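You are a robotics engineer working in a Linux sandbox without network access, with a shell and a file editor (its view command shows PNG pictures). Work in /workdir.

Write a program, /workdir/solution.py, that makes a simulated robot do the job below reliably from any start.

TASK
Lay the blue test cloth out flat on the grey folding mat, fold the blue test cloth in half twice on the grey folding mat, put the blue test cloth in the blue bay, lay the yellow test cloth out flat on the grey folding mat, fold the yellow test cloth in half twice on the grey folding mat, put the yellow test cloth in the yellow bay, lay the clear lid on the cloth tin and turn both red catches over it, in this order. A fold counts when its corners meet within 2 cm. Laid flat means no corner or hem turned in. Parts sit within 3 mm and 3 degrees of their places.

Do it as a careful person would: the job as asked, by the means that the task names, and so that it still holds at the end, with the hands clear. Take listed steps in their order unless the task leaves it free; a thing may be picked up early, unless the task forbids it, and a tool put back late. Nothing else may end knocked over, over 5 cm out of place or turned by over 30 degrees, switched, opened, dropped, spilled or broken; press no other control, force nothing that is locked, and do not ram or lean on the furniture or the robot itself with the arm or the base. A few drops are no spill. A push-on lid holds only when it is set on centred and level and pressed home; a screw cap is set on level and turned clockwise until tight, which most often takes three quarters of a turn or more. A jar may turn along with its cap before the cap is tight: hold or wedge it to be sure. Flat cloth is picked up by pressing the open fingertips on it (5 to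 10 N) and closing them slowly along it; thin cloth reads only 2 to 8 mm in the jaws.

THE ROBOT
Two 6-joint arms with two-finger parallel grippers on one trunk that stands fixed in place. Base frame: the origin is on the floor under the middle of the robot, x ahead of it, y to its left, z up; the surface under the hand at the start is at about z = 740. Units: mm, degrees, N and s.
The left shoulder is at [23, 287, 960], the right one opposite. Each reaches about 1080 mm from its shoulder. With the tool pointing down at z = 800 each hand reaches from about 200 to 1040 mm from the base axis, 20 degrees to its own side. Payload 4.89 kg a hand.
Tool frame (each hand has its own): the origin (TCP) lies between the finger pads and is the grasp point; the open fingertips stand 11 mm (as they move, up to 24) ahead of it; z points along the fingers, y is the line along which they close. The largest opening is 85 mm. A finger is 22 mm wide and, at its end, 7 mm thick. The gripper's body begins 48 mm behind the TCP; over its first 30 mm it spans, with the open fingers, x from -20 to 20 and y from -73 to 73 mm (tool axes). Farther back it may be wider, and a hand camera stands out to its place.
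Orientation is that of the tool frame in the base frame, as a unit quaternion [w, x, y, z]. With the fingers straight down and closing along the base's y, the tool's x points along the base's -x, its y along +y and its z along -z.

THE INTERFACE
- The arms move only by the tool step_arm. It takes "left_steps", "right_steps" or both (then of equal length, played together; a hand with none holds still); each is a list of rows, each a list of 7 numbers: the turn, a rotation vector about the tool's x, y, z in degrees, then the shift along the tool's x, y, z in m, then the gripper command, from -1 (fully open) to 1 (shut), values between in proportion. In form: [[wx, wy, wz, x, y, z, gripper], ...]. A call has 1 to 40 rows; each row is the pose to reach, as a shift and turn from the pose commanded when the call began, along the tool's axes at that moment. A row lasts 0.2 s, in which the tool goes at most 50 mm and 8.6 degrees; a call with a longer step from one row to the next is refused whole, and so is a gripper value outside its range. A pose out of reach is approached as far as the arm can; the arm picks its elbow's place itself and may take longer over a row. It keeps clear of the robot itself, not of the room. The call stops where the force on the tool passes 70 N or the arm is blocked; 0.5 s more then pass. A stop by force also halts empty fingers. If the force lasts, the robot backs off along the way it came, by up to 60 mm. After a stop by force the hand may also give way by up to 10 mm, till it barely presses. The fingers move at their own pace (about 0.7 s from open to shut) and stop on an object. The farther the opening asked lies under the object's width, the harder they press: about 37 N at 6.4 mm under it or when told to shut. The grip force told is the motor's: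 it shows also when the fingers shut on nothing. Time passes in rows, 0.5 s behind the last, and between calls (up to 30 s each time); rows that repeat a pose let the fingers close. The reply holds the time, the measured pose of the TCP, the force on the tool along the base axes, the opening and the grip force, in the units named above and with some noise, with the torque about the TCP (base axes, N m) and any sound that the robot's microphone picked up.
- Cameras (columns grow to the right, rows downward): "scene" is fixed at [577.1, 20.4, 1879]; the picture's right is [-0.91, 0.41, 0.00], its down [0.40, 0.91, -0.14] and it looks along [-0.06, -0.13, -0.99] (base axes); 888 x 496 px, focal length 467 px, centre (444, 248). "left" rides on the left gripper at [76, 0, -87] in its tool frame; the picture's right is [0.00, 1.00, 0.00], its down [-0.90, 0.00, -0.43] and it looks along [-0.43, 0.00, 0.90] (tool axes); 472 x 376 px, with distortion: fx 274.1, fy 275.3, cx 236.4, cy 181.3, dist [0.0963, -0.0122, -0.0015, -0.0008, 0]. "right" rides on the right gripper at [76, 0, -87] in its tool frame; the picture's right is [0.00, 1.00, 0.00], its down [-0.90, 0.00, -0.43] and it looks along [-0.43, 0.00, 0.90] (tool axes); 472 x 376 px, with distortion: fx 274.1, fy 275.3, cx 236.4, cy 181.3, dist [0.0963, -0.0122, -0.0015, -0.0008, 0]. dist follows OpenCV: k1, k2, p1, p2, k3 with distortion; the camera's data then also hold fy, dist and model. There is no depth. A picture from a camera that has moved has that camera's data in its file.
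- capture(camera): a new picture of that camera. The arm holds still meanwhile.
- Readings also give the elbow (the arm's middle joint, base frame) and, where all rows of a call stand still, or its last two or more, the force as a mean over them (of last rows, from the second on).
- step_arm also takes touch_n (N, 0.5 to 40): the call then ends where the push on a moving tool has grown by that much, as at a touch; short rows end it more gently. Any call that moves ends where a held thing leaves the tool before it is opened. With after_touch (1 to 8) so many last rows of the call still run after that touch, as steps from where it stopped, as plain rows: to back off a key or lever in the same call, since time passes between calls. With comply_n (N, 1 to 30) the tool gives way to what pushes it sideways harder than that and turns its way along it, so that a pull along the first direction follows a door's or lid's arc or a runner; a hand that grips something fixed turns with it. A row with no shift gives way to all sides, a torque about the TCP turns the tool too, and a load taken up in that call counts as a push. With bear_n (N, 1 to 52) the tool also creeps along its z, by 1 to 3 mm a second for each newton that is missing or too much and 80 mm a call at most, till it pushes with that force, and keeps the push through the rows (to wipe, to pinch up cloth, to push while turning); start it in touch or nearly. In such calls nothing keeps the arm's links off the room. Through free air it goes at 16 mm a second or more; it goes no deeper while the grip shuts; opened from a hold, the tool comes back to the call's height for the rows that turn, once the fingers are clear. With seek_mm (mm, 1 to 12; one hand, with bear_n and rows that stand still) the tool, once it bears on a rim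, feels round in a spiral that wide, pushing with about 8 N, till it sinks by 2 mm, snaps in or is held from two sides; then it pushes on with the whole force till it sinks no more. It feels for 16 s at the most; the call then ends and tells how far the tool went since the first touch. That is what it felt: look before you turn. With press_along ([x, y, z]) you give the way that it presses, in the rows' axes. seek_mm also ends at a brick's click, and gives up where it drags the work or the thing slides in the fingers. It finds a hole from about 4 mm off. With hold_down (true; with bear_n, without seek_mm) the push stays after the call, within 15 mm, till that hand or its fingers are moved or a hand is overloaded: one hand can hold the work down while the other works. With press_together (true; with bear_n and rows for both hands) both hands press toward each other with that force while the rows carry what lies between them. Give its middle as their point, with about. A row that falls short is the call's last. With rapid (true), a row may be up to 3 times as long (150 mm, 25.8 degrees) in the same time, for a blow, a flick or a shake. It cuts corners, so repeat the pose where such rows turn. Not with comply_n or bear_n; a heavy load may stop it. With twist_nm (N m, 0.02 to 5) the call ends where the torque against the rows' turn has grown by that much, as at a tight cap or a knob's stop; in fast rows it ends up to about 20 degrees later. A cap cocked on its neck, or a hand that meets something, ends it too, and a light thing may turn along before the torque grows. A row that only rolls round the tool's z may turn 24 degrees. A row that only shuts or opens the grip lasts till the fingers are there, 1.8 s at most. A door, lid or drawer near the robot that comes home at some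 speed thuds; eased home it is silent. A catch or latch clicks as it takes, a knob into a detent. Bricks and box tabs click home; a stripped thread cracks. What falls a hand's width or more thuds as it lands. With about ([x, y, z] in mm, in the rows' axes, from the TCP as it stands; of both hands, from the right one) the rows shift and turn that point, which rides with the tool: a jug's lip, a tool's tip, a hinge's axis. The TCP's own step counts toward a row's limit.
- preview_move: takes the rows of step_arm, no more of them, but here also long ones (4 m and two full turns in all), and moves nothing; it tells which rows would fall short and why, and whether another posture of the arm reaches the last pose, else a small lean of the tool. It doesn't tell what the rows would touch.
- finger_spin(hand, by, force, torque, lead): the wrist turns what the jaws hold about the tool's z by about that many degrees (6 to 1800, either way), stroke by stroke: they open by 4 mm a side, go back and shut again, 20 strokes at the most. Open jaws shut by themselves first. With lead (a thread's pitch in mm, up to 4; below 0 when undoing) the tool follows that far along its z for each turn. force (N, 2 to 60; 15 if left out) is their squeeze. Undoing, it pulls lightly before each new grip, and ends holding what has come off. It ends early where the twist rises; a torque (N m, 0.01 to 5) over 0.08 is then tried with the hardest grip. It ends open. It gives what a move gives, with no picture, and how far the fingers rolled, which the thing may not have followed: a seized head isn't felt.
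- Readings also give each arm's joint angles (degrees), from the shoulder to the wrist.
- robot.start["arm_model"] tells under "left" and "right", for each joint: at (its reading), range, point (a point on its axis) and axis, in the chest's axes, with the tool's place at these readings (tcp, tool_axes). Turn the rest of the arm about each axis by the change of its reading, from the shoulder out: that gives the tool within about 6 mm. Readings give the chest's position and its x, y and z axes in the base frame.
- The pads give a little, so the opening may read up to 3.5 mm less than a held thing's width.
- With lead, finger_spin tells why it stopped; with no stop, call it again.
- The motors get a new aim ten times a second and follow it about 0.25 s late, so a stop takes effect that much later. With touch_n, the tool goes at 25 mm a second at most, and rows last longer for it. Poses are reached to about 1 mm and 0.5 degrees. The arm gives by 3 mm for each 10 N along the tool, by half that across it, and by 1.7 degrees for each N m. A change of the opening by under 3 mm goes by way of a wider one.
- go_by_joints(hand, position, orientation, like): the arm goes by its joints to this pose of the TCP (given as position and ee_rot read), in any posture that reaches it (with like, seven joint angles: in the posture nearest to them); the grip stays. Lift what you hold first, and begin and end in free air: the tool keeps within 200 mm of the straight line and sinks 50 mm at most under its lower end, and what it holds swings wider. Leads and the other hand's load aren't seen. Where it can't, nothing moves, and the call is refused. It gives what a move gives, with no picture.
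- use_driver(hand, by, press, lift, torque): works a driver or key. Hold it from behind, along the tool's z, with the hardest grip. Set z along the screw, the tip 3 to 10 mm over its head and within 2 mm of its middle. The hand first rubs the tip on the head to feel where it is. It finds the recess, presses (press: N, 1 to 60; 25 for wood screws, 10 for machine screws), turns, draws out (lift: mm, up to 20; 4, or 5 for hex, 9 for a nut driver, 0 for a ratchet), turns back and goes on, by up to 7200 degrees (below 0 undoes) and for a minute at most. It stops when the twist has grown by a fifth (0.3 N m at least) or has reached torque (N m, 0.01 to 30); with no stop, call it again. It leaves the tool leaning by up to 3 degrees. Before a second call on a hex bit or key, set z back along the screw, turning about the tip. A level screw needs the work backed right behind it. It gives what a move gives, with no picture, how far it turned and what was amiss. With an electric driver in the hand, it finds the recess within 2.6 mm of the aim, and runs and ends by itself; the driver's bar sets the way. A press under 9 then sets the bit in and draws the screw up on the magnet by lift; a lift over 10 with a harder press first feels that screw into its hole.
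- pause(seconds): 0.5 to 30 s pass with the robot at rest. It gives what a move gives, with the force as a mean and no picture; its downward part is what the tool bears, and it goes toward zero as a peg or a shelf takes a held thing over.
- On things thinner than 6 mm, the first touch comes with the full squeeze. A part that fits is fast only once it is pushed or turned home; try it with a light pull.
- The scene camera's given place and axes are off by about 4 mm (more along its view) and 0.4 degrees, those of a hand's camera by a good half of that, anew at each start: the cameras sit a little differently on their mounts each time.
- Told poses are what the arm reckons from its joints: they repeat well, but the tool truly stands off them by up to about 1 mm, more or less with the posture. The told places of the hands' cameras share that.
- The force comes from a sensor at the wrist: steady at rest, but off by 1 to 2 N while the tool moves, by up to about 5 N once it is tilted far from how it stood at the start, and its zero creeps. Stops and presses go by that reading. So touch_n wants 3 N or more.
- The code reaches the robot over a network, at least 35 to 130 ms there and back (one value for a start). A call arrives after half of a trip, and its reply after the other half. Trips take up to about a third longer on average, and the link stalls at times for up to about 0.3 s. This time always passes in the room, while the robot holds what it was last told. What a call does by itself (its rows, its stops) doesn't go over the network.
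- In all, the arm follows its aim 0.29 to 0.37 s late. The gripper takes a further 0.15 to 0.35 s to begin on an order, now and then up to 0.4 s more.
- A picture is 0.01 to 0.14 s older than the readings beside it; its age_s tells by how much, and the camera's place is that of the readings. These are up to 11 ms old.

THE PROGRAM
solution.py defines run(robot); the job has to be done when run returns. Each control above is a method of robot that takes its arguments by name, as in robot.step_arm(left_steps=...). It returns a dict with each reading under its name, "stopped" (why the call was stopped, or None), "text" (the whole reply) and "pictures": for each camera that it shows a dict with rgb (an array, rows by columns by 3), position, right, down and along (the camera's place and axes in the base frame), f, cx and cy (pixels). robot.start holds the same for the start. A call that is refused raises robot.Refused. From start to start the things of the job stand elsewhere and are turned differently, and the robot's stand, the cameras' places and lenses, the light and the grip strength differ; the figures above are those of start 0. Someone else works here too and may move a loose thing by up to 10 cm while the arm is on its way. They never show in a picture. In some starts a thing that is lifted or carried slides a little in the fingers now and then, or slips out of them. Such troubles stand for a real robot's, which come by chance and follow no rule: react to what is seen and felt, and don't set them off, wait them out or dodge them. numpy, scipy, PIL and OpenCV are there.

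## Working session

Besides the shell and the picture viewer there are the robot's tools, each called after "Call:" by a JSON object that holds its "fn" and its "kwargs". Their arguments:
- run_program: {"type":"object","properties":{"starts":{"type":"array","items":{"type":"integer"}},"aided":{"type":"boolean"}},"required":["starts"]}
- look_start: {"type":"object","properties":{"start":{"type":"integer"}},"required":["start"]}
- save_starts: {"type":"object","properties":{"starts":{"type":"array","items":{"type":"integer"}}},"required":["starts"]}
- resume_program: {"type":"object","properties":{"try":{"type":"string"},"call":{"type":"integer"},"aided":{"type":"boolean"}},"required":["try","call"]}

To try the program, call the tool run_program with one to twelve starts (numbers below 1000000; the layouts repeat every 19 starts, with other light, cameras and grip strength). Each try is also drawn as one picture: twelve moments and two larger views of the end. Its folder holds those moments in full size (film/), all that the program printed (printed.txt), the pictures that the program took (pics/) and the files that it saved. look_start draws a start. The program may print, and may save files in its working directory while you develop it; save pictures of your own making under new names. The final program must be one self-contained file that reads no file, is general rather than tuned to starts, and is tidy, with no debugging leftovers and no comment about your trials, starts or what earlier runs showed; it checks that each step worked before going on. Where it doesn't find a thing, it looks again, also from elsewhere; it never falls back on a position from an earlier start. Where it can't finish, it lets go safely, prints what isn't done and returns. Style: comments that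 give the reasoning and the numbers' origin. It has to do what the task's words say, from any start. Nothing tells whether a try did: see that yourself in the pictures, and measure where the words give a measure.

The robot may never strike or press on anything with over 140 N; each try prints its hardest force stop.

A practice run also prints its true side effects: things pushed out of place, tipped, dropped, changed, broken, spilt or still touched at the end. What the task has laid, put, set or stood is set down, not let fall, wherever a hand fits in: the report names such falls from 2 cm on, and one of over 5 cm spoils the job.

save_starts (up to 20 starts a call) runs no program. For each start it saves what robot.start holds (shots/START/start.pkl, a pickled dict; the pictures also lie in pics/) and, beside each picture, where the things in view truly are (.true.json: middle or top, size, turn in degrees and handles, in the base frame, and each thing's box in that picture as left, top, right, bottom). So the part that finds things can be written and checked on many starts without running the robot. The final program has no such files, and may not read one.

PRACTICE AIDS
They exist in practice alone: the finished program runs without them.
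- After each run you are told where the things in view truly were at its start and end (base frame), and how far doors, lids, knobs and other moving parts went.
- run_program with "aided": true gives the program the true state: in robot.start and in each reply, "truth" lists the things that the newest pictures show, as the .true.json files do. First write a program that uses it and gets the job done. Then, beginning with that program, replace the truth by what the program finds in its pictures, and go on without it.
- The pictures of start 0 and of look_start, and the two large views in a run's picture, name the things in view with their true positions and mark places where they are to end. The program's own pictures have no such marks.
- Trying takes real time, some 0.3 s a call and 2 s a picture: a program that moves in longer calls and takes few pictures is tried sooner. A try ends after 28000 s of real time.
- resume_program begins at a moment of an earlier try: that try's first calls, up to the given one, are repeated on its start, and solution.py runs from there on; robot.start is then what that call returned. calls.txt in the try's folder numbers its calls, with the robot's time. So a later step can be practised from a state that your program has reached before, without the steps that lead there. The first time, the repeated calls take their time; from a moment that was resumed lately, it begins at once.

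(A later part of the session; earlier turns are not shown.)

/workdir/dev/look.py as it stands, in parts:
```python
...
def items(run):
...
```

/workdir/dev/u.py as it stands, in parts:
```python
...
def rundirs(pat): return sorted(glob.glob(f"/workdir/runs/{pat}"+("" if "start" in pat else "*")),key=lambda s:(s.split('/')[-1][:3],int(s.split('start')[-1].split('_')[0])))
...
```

View /workdir/dev/v/s.jpg

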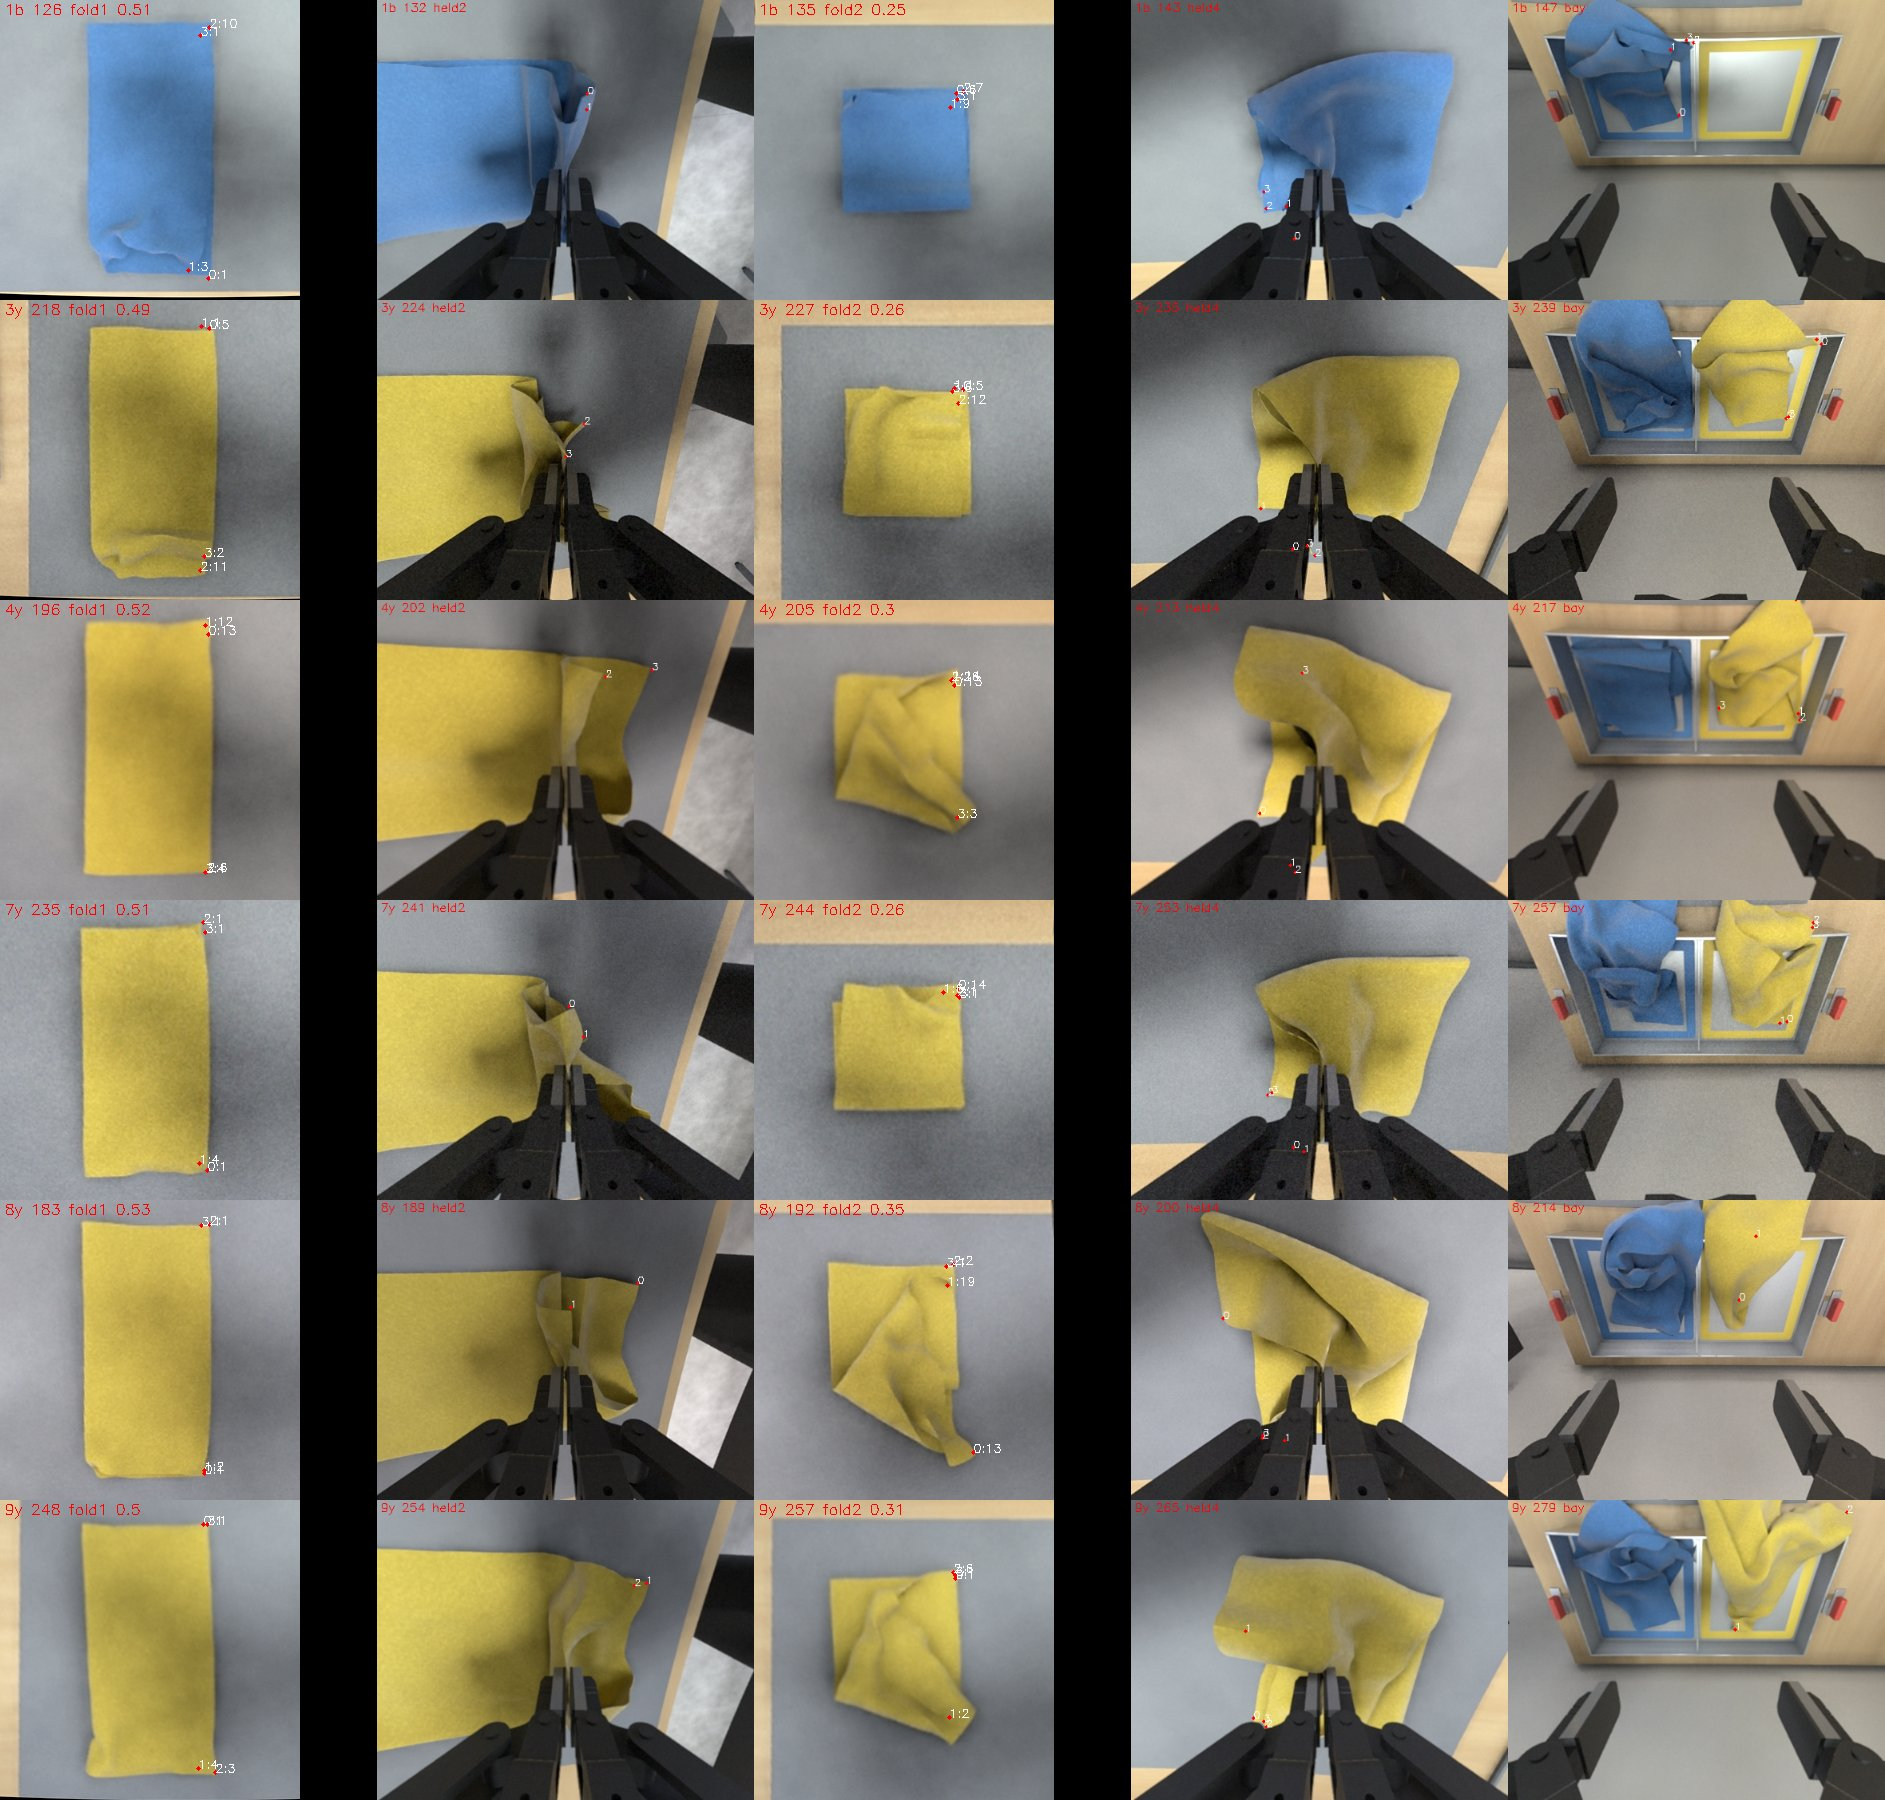

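```bash
cd /workdir/dev; cat > t14.py <<'E'
import re,numpy as np
from u import rundirs
out={}
for d in rundirs('040'):
    kind=None; L=open(d+'/log.txt').read().split('\n')
    for i,l in enumerate(L):
        if l.startswith('CHOICE'):
            kw=dict(x.split('=') for x in l.split()[2:]); kind=kw['early'] if 'points' in l else kw['final']
        if l.startswith('KW'): kind='fold1'
        if l.startswith('TRUE fold1'): kind='fold2'
        if l.startswith('TRUE fold2'): kind='stow'
        if l.startswith('TRUE it0'): kind='fetch'
        if l.startswith('FELT'):
            again='step_arm 3 ' in L[i-1]
            out.setdefault(kind,[]).extend([float(x) if not again else -1 for x in l.split()[1:]])
            if kind in('fold2','stow') and d[-1] in '48' : print(kind,L[i-2][L[i-2].index(' r:'):][:80],'\n     ',L[i-1][L[i-1].index(' r:'):][:80],'\n     ',L[i+1][L[i+1].index(' r:'):][:80])
for k,v in out.items(): v=np.array(v); print(k,len(v),'retries',(v<0).sum(),np.percentile(v[v>0],[5,25,50,75,95]).round(1))
E
python3 t14.py
```

```text
fold2  r:[418.3, -40.9, 791.3] F[-0.1, 0.5, 0.6] T[-0.06, -0.01] g49.9/0.1 
       r:[419.5, -41.4, 765.4] F[0.0, -0.4, 4.8] T[-0.07, 0.15] g50.4/0.6 
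       r:[440.9, -41.5, 767.6] F[-4.1, -1.2, 7.4] T[-0.02, 0.08] g4.0/18.8
stow  r:[609.2, -105.0, 791.4] F[0.5, 0.7, 0.4] T[-0.09, 0.09] g58.1/0.0 
       r:[610.3, -105.3, 765.6] F[-1.3, 0.8, 3.7] T[-0.22, 0.01] g58.3/0.1 
       r:[613.8, -83.8, 767.3] F[-2.6, -3.6, 6.5] T[-0.27, 0.07] g2.4/21.8
fold2  r:[411.3, -32.3, 790.4] F[0.7, 0.3, 0.0] T[-0.06, 0.09] g50.4/0.1 
       r:[410.8, -32.7, 765.3] F[-0.2, -0.4, 2.6] T[-0.06, 0.13] g50.8/0.4 
       r:[432.8, -32.6, 769.0] F[0.4, -0.1, 0.2] T[-0.01, 0.1] g2.0/13.0
stow  r:[587.0, -93.0, 793.0] F[0.4, 0.1, 0.5] T[-0.02, 0.07] g50.4/0.2 
       r:[586.4, -93.9, 767.2] F[-2.5, 0.1, 5.1] T[-0.17, 0.03] g50.4/0.6 
       r:[584.9, -75.2, 769.0] F[-0.9, -3.0, 11.0] T[-0.01, 0.09] g4.8/21.9
fold2  r:[313.5, -60.1, 790.6] F[-0.5, -0.7, -0.6] T[0.07, -0.08] g50.4/0.1 
       r:[313.7, -58.7, 764.8] F[0.6, 1.0, 2.3] T[0.06, 0.08] g50.4/0.2 
       r:[335.5, -59.2, 767.4] F[-0.4, 0.9, 5.3] T[-0.03, -0.01] g2.0/24.0
stow  r:[495.6, -101.9, 790.7] F[0.8, -0.7, 0.0] T[0.06, 0.09] g58.3/0.1 
       r:[493.8, -103.0, 765.1] F[0.3, -0.3, 1.5] T[0.05, 0.02] g58.3/0.4 
       r:[492.2, -82.6, 768.1] F[-0.2, -9.3, 10.4] T[-0.17, 0.18] g10.4/22.8
fold2  r:[304.6, -48.2, 790.2] F[-0.2, -0.5, 0.5] T[0.04, -0.02] g50.0/0.0 
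       r:[304.1, -47.3, 764.6] F[0.2, -0.8, 3.2] T[0.0, 0.0] g50.0/0.0 
       r:[326.6, -47.1, 767.9] F[-0.2, -0.8, 2.5] T[0.24, 0.11] g1.6/8.6
stow  r:[467.9, -90.2, 792.2] F[0.2, -0.1, -0.2] T[0.01, 0.02] g50.0/0.1 
       r:[465.8, -89.7, 766.8] F[0.0, 0.5, 3.2] T[-0.07, -0.04] g50.0/0.0 
       r:[467.1, -71.0, 768.7] F[1.5, -4.2, 10.2] T[0.03, 0.02] g5.2/15.1
stow  r:[458.3, -89.4, 792.8] F[0.5, 0.2, 0.1] T[-0.07, 0.08] g50.0/0.0 
       r:[458.0, -90.0, 766.8] F[-0.4, -0.2, 3.1] T[-0.05, 0.02] g50.0/0.6 
       r:[456.0, -71.4, 768.3] F[1.4, -1.5, 4.9] T[-0.05, 0.08] g2.0/23.4
fold2  r:[387.2, -141.2, 790.8] F[-0.4, 0.2, -0.2] T[-0.01, -0.07] g50.5/0.1 
       r:[386.7, -140.0, 765.9] F[-0.5, -0.7, 5.7] T[-0.08, 0.07] g50.8/1.8 
       r:[406.3, -129.8, 769.4] F[-0.6, -0.5, 2.2] T[0.06, -0.05] g4.0/28.7
stow  r:[518.4, -112.4, 791.3] F[-0.9, -0.5, 0.2] T[0.07, -0.12] g58.0/0.1 
       r:[520.9, -113.2, 765.2] F[-1.9, -0.7, 2.7] T[-0.04, -0.14] g58.3/0.4 
       r:[505.2, -98.6, 767.7] F[2.5, -4.4, 7.3] T[0.07, -0.16] g2.5/7.8
fold2  r:[541.3, -198.6, 790.1] F[-0.9, -0.3, 0.3] T[0.06, -0.1] g49.9/0.2 
       r:[540.6, -199.0, 765.1] F[-0.7, 0.0, 3.0] T[0.1, 0.08] g50.5/0.4 
       r:[560.6, -197.9, 768.1] F[-9.9, -1.5, 10.5] T[-0.01, 0.26] g13.3/28.5
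stow  r:[562.1, -208.5, 790.9] F[-0.6, -0.2, 0.4] T[0.05, -0.05] g50.5/0.1 
       r:[562.3, -207.6, 764.8] F[-1.3, -0.9, 3.5] T[0.13, 0.03] g50.5/1.3 
       r:[583.2, -205.0, 767.3] F[-9.8, -1.7, 19.0] T[0.14, 0.02] g2.5/22.7
stow  r:[649.1, -191.6, 792.5] F[-1.0, -0.4, -0.1] T[0.09, -0.13] g50.5/0.0 
       r:[648.4, -191.8, 767.0] F[0.3, 0.4, 2.8] T[0.03, -0.11] g50.5/0.1 
       r:[635.7, -175.6, 768.2] F[-0.7, -1.1, 7.6] T[0.27, -0.06] g4.7/18.0
fetch 26 retries 0 [3.5 4.3 5.1 6.  7.8]
S 174 retries 0 [3.6 4.8 5.9 6.9 8.2]
fold2 26 retries 4 [1.5 2.5 3.  3.7 5.9]
stow 32 retries 4 [1.5 2.  2.8 3.  4.7]
E 96 retries 22 [1.3 1.8 2.5 3.3 4.1]
V 34 retries 0 [2.8 4.1 4.9 5.7 6.9]
fold1 40 retries 0 [3.5 4.7 5.4 6.  7.6]
B 38 retries 8 [1.6 2.1 2.6 3.6 5.1]
```

```bash
cd /workdir/runs; grep -B4 -m1 "limit" 040_start2/log.txt | cut -c1-420; echo; grep -h "limit" 040_start{7,8,9}/log.txt | sed -E 's/ T\[[^]]*\]//g; s/STOP stopped in//; s/the force on the tool passed its[^|]*//; s/\| stopped.*limit//' | cut -c1-210; grep -h -B1 -A1 "GRIP 0\.\|GRIP .* 0\.[0-9]$" 040_start{1,3}/log.txt | grep -c GRIP; grep -l leant 040*/log.txt; grep -h -o "reach[^|]*" 040*/log.txt | cut -c1-60 | sort | uniq -c | sort -rn | head -3; grep -h -o "STOP stopped[^:]*: [a-z ]*" 040*/log.txt | sed -E 's/in row [0-9]+//' | sort | uniq -c | sort -rn
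```

```text
PAIR [393.2, 12.9] [393.3, -194.1] spin -0.0 ahead -1.0 -90.3 89.7
[68 389s t=155.9] step_arm 16  l:[367.3, 13.0, 789.5] F[0.7, 0.3, -0.2] T[-0.05, 0.09] g49.9/0.2 r:[367.7, -193.6, 789.6] F[-0.1, 0.1, 0.0] T[-0.03, -0.01] g50.5/0.0
[69 394s t=157.7] step_arm 5  l:[368.3, 12.4, 763.4] F[-0.2, -0.1, 2.8] T[0.02, 0.07] g49.9/0.5 r:[367.8, -193.5, 763.8] F[0.4, -0.2, 4.2] T[-0.04, 0.13] g50.5/0.2
FELT 3.0 4.2
[70 405s t=160.3] step_arm 8  l:[390.7, 12.7, 767.3] F[-0.1, 0.2, -0.2] T[-0.04, -0.01] g1.9/33.4 r:[389.9, -193.6, 767.4] F[0.3, -0.2, 0.7] T[0.07, -0.07] g1.6/34.0 STOP stopped in row 8 (right hand): the force on the tool passed its limit 

[197 1676s t=509.2] step_arm 8  l:[383.0, 23.5, 766.6] F[0.0, 0.1, 0.5] g1.9/44.0 r:[382.9, -192.3, 766.7] F[0.5, 1.6, 7.4] g1.9/44.4  row 8 (right hand): 
[219 1854s t=563.1] step_arm 8  l:[385.8, 41.4, 767.3] F[-0.4, 0.3, 0.6] g18.1/0.1 r:[384.6, -208.4, 767.3] F[-7.0, -1.9, 25.2] g16.6/0.5  row 4 (right hand): 
[220 1860s t=564.3] step_arm 4  l:[386.0, 41.3, 767.2] F[-0.2, -0.5, 1.3] g5.9/0.2 r:[384.4, -208.6, 767.9] F[-0.4, 0.5, -0.8] g5.5/0.1  row 2 (right hand): 
[221 1866s t=565.8] step_arm 2  l:[385.7, 41.4, 767.3] F[0.1, -0.1, 1.2] g1.9/41.4 r:[383.5, -208.2, 768.0] F[-0.7, 0.1, -0.3] g0.0/29.3  row 2 (right hand): 
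[222 1871s t=567.1] step_arm 2  l:[385.8, 41.3, 767.3] F[-0.1, -0.4, 0.5] g1.9/41.4 r:[384.3, -208.9, 767.3] F[-0.3, 0.1, -0.2] g0.0/29.2  row 2 (right hand): 
[165 1324s t=416.2] step_arm 8  l:[338.7, 29.9, 767.2] F[1.6, -0.2, 1.1] g13.7/1.2 r:[339.5, -186.5, 767.0] F[1.1, -0.1, 1.8] g14.0/0.7  row 5 (right hand): 
[39 191s t=80.6] step_arm 8  l:[410.6, -56.6, 767.0] F[-0.3, 0.1, 0.5] g2.2/21.2 r:[507.9, -233.3, 767.9] F[1.1, -0.3, 2.2] g2.2/7.0  row 8 (right hand): 
[61 374s t=142.3] step_arm 8  l:[351.2, 32.5, 767.1] F[-0.1, 0.0, -0.6] g2.2/20.6 r:[351.7, -183.3, 767.0] F[-1.2, -0.1, 8.1] g2.2/13.7  row 8 (right hand): 
[105 763s t=254.4] step_arm 8  l:[337.9, 27.9, 767.0] F[-0.3, 0.0, 1.6] g2.2/21.0 r:[336.5, -189.5, 767.4] F[0.1, 1.1, 0.9] g2.2/20.9  row 8 (right hand): 
[106 771s t=255.8] step_arm 2  l:[340.9, 27.5, 768.1] F[-0.3, -0.9, 0.8] g2.2/20.7 r:[340.5, -190.0, 767.0] F[0.8, 1.1, 1.5] g2.2/21.0  row 2 (right hand): 
[184 1499s t=464.3] step_arm 8  l:[339.4, 5.8, 767.1] F[0.4, -0.3, -0.4] g2.2/20.4 r:[338.2, -171.3, 767.5] F[-0.7, 0.1, 0.0] g2.2/20.9  row 8 (right hand): 
[185 1505s t=465.6] step_arm 2  l:[341.5, 6.5, 767.5] F[-1.2, 0.7, -0.4] g2.2/20.8 r:[340.5, -172.2, 767.3] F[2.5, 1.5, -0.4] g2.2/20.2  row 2 (right hand): 
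[186 1512s t=467.1] step_arm 2  l:[342.2, 6.5, 766.8] F[0.0, 0.8, -1.5] g2.2/20.7 r:[340.4, -172.7, 768.1] F[-3.1, -2.4, -0.1] g2.2/21.1  row 2 (right hand): 
[187 1514s t=467.7] step_arm 2  l:[341.7, 6.5, 767.7] F[-0.3, -0.6, 0.5] g2.2/20.8 r:[341.2, -172.1, 766.9] F[-3.4, -1.4, 9.8] g2.2/20.7  row 1 (right hand): 
[208 1667s t=516.2] step_arm 8  l:[325.5, 10.5, 766.9] F[1.5, -0.4, 1.8] g13.3/0.7 r:[327.4, -169.8, 767.0] F[-0.3, -1.9, 8.9] g10.8/0.5  row 5 (right hand): 
[209 1673s t=517.4] step_arm 3  l:[335.7, 9.8, 766.8] F[0.0, -0.3, 0.3] g2.2/18.1 r:[336.5, -169.6, 767.5] F[-0.2, -0.1, -0.4] g2.2/21.1  row 3 (right hand): 
[210 1678s t=518.4] step_arm 2  l:[338.1, 10.0, 766.8] F[0.2, -0.4, 0.0] g2.2/18.2 r:[338.8, -170.6, 766.7] F[-25.4, -8.1, 69.1] g2.2/20.8  row 2 (right hand): 
4
040_start6/log.txt
      7 reach, approached as far as the arm can: row 8 (row 8: the a
      5 reach, approached as far as the arm can: row 1 (row 1: the a
      3 reach, approached as far as the arm can: row 9 (row 9: the a
     82 STOP stopped  (left hand): the force on the tool changed by as much
     32 STOP stopped  (right hand): the force on the tool changed by as muc
     19 STOP stopped  (right hand): the force on the tool passed its limit 
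     13 STOP stopped  (right hand): the held thing left the tool
     12 STOP stopped  (left hand): the held thing left the tool
     10 STOP stopped  (right hand): the force on the tool changed by as mu
     10 STOP stopped  (left hand): the force on the tool changed by as muc
      2 STOP stopped  (left hand): the arm was blocked 
      1 STOP stopped  (left hand): the force on the tool passed its limit a
```

```bash
cd /workdir/runs; grep -E "leant|blocked|reach" 040*/log.txt | sed -E 's/ T\[[^]]*\]//g; s/ F\[[^]]*\]//g; s/040_//; s/.log.txt//; s/approached as far as the arm can//' | cut -c1-250
```

```text
start0:[92 799s t=246.2] step_arm 13  l:[429.5, -39.1, 888.3] g45.2/0.1 r:[526.8, -82.0, 901.0] g44.8/0.0 | left hand out of reach, : row 8 (row 8: the arm would meet the other arm; short by 24.0 mm and 2.0 degrees) | right hand out of reach, approac
start0:[96 807s t=253.4] step_arm 13  l:[428.4, -38.9, 889.0] g45.2/0.1 r:[526.8, -81.2, 900.2] g45.2/0.0 | left hand out of reach, : row 8 (row 8: the arm would meet the other arm; short by 24.0 mm and 2.0 degrees) | right hand out of reach, approac
start17:[84 529s t=194.5] step_arm 22  l:[431.4, -137.2, 857.1] g45.1/0.1 r:[623.7, -148.3, 857.8] g45.1/0.1 | left hand out of reach, : row 18 (row 18: the arm would meet the other arm; short by 6.0 mm and 1.0 degrees)
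start17:[85 532s t=196.5] step_arm 5  l:[431.5, -137.0, 912.3] g28.1/0.2 r:[624.0, -148.1, 928.3] g28.3/0.2 | left hand out of reach, : row 5 (row 5: the arm would meet the other arm; short by 15.0 mm and 0.0 degrees)
start17:[88 543s t=204.3] step_arm 14  l:[432.1, -130.9, 857.6] g45.1/0.1 r:[626.6, -150.8, 843.4] g45.1/0.1 | left hand out of reach, : row 11 (row 11: the arm would meet the other arm; short by 35.0 mm and 6.0 degrees)
start17:[92 554s t=212.2] step_arm 14  l:[430.8, -138.0, 853.7] g45.1/0.0 r:[627.3, -151.7, 843.7] g45.1/0.0 | left hand out of reach, : row 11 (row 11: the arm would meet the other arm; short by 27.0 mm and 4.0 degrees)
start18:[22 131s t=46.8] step_arm 31  l:[548.8, -209.4, 828.6] g3.1/3.5 | left hand out of reach, : row 30 (row 30: the arm would meet the other arm; short by 26.0 mm and 1.0 degrees)
start18:[23 138s t=48.4] step_arm 6  l:[548.8, -209.3, 828.6] g28.5/0.1 | left hand out of reach, : row 3 (row 3: the arm would meet the other arm; short by 18.0 mm and 0.0 degrees)
start18:[24 140s t=49.2] step_arm 14  l:[538.6, -170.0, 844.5] g28.5/0.1 r:[485.3, -357.2, 1022.0] g85.2/0.2 | right hand out of reach, : row 1 (row 1: the arm would meet the other arm; short by 20.0 mm and 1.0 degrees)
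start18:[93 851s t=236.5] step_arm 13  l:[395.3, -0.4, 902.5] g45.0/0.1 r:[494.5, -27.3, 929.8] g45.0/0.0 | left hand out of reach, : row 7 (row 7: the arm would meet the other arm; short by 13.0 mm and 1.0 degrees) | right hand out of reach, approac
start18:[94 852s t=238.4] step_arm 5  l:[395.6, -0.1, 937.8] g27.9/0.1 r:[494.8, -27.1, 975.4] g27.9/0.0 | left hand out of reach, : row 4 (row 4: the arm would meet the other arm; short by 10.0 mm and 0.0 degrees)
start18:[99 860s t=244.5] step_arm 13  l:[402.0, 43.9, 922.8] g45.0/0.0 r:[491.9, -35.1, 958.4] g45.3/0.0 STOP stopped in row 8 (left hand): the arm was blocked (arm near the other 
start18:[181 1490s t=445.9] step_arm 16  l:[509.6, -19.1, 864.2] g45.0/0.0 r:[679.1, -33.3, 863.5] g45.3/0.1 | left hand out of reach, : row 12 (row 12: the arm would meet the other arm; short by 11.0 mm and 1.0 degrees)
start18:[185 1499s t=454.6] step_arm 16  l:[509.3, -18.9, 862.2] g45.0/0.1 r:[678.9, -35.2, 864.3] g45.3/0.1 | left hand out of reach, : row 12 (row 12: the arm would meet the other arm; short by 12.0 mm and 1.0 degrees)
start18:[189 1510s t=462.9] step_arm 13  l:[504.2, -51.0, 880.7] g45.0/0.1 r:[656.9, -80.6, 895.5] g45.3/0.1 | left hand out of reach, : row 8 (row 8: the arm would meet the other arm; short by 8.0 mm and 0.0 degrees)
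start18:[193 1521s t=470.1] step_arm 13  l:[504.4, -50.5, 882.5] g45.0/0.2 r:[657.2, -80.2, 895.7] g45.3/0.1 | left hand out of reach, : row 8 (row 8: the arm would meet the other arm; short by 10.0 mm and 0.0 degrees)
start2:[125 881s t=305.4] step_arm 20  l:[407.7, -78.9, 901.7] g1.9/33.5 r:[593.2, -92.1, 902.0] g0.0/27.2 STOP stopped in row 8 (right hand): the held thing left the tool; the comma | left hand out of reach, : row 7 (row 7: the arm would meet the ot
start2:[217 1631s t=529.0] step_arm 8  l:[420.6, 31.1, 767.1] g19.5/1.5 r:[603.0, 56.7, 767.0] g21.7/1.8 | left hand out of reach, : row 4 (row 4: the arm would meet the other arm; short by 3.0 mm and 0.0 degrees)
start2:[218 1639s t=530.8] step_arm 4  l:[422.2, 28.3, 767.3] g11.2/1.7 r:[604.3, 51.9, 767.0] g13.6/7.5 | left hand out of reach, : row 1 (row 1: the arm would meet the other arm; short by 4.0 mm and 1.0 degrees)
start2:[221 1662s t=534.1] step_arm 16  l:[423.6, 15.6, 769.6] g2.8/6.2 r:[603.5, 39.7, 807.8] g1.9/13.3 | left hand out of reach, : row 1 (row 1: the arm would meet the other arm; short by 38.0 mm and 2.0 degrees)
start3:[60 348s t=124.7] step_arm 16  l:[489.8, 5.1, 831.2] g2.0/28.4 r:[672.7, 16.9, 850.9] g1.6/32.8 | left hand out of reach, : row 2 (row 2: the arm would meet the other arm; short by 20.0 mm and 1.0 degrees)
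start3:[67 435s t=152.0] step_arm 14  l:[474.2, -137.2, 867.9] g50.0/0.0 r:[646.6, -180.6, 868.7] g50.0/0.2 | left hand out of reach, : row 10 (row 10: the arm would meet the other arm; short by 29.0 mm and 1.0 degrees)
start3:[71 444s t=159.3] step_arm 13  l:[474.3, -129.4, 876.3] g50.0/0.0 r:[642.1, -179.2, 870.5] g50.0/0.0 | left hand out of reach, : row 9 (row 9: the arm would meet the other arm; short by 36.0 mm and 0.0 degrees)
start3:[86 521s t=194.2] step_arm 16  l:[493.6, 8.9, 793.1] g2.0/33.1 r:[651.9, -1.3, 818.5] g2.0/33.2 | left hand out of reach, : row 1 (row 1: the arm would meet the other arm; short by 25.0 mm and 1.0 degrees)
start4:[74 716s t=206.7] step_arm 13  l:[453.9, -137.3, 847.3] g45.1/0.1 r:[649.4, -149.0, 844.4] g45.1/0.1 | left hand out of reach, : row 10 (row 10: the arm would meet the other arm; short by 7.0 mm and 1.0 degrees)
start4:[78 729s t=216.7] step_arm 22  l:[454.2, -135.8, 849.1] g45.1/0.1 r:[646.9, -148.9, 844.5] g45.1/0.1 | left hand out of reach, : row 19 (row 19: the arm would meet the other arm; short by 9.0 mm and 1.0 degrees)
start4:[82 741s t=226.8] step_arm 13  l:[455.6, -130.8, 849.5] g45.1/0.0 r:[649.5, -148.4, 844.8] g45.1/0.1 | left hand out of reach, : row 10 (row 10: the arm would meet the other arm; short by 15.0 mm and 2.0 degrees)
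start6:[33 122s t=62.1] step_arm 27  l:[598.4, -207.3, 829.1] g2.9/39.8 | left hand out of reach, : row 26 (row 26: the arm would meet the other arm; short by 30.0 mm and 1.0 degrees)
start6:[34 127s t=63.8] step_arm 6  l:[598.4, -207.2, 829.2] g27.9/0.1 | left hand out of reach, : row 3 (row 3: the arm would meet the other arm; short by 18.0 mm and 0.0 degrees)
start6:[35 128s t=64.8] step_arm 14  l:[587.5, -167.9, 845.4] g27.9/0.0 r:[535.3, -358.1, 1022.2] g85.2/0.2 | right hand out of reach, : row 1 (row 1: the arm would meet the other arm; short by 20.0 mm and 1.0 degrees)
start6:[37 130s t=66.0] step_arm 9  r:[544.2, -328.8, 992.1] g45.2/0.0 | right hand out of reach, : row 2 (row 2: the arm would meet the other arm; short by 43.0 mm and 7.0 degrees)
start6:[106 895s t=276.7] step_arm 12  l:[473.0, -53.8, 857.9] g45.2/0.0 r:[660.4, -37.7, 865.1] g45.2/0.0 | left hand out of reach, : row 9 (row 9: the arm would meet the other arm; short by 33.0 mm and 1.0 degrees) | right hand out of reach, approa
start6:[107 897s t=278.5] step_arm 5  l:[473.7, -53.3, 868.3] g27.9/0.3 r:[659.8, -37.9, 875.5] g28.3/0.1 STOP stopped in row 5 (left hand): the arm was blocked (arm near the other  | the right forearm leant on something, up to 10 N
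start6:[110 904s t=283.6] step_arm 12  l:[474.6, -39.3, 866.6] g45.2/0.0 r:[657.8, -38.0, 873.2] g45.2/0.3 | left hand out of reach, : row 8 (row 8: the arm would meet the other arm; short by 7.0 mm and 0.0 degrees)
start7:[98 872s t=262.8] step_arm 22  l:[431.5, -74.9, 870.3] g44.8/0.1 r:[582.0, -110.7, 872.4] g45.1/0.0 | left hand out of reach, : row 17 (row 17: the arm would meet the other arm; short by 22.0 mm and 2.0 degrees)
```

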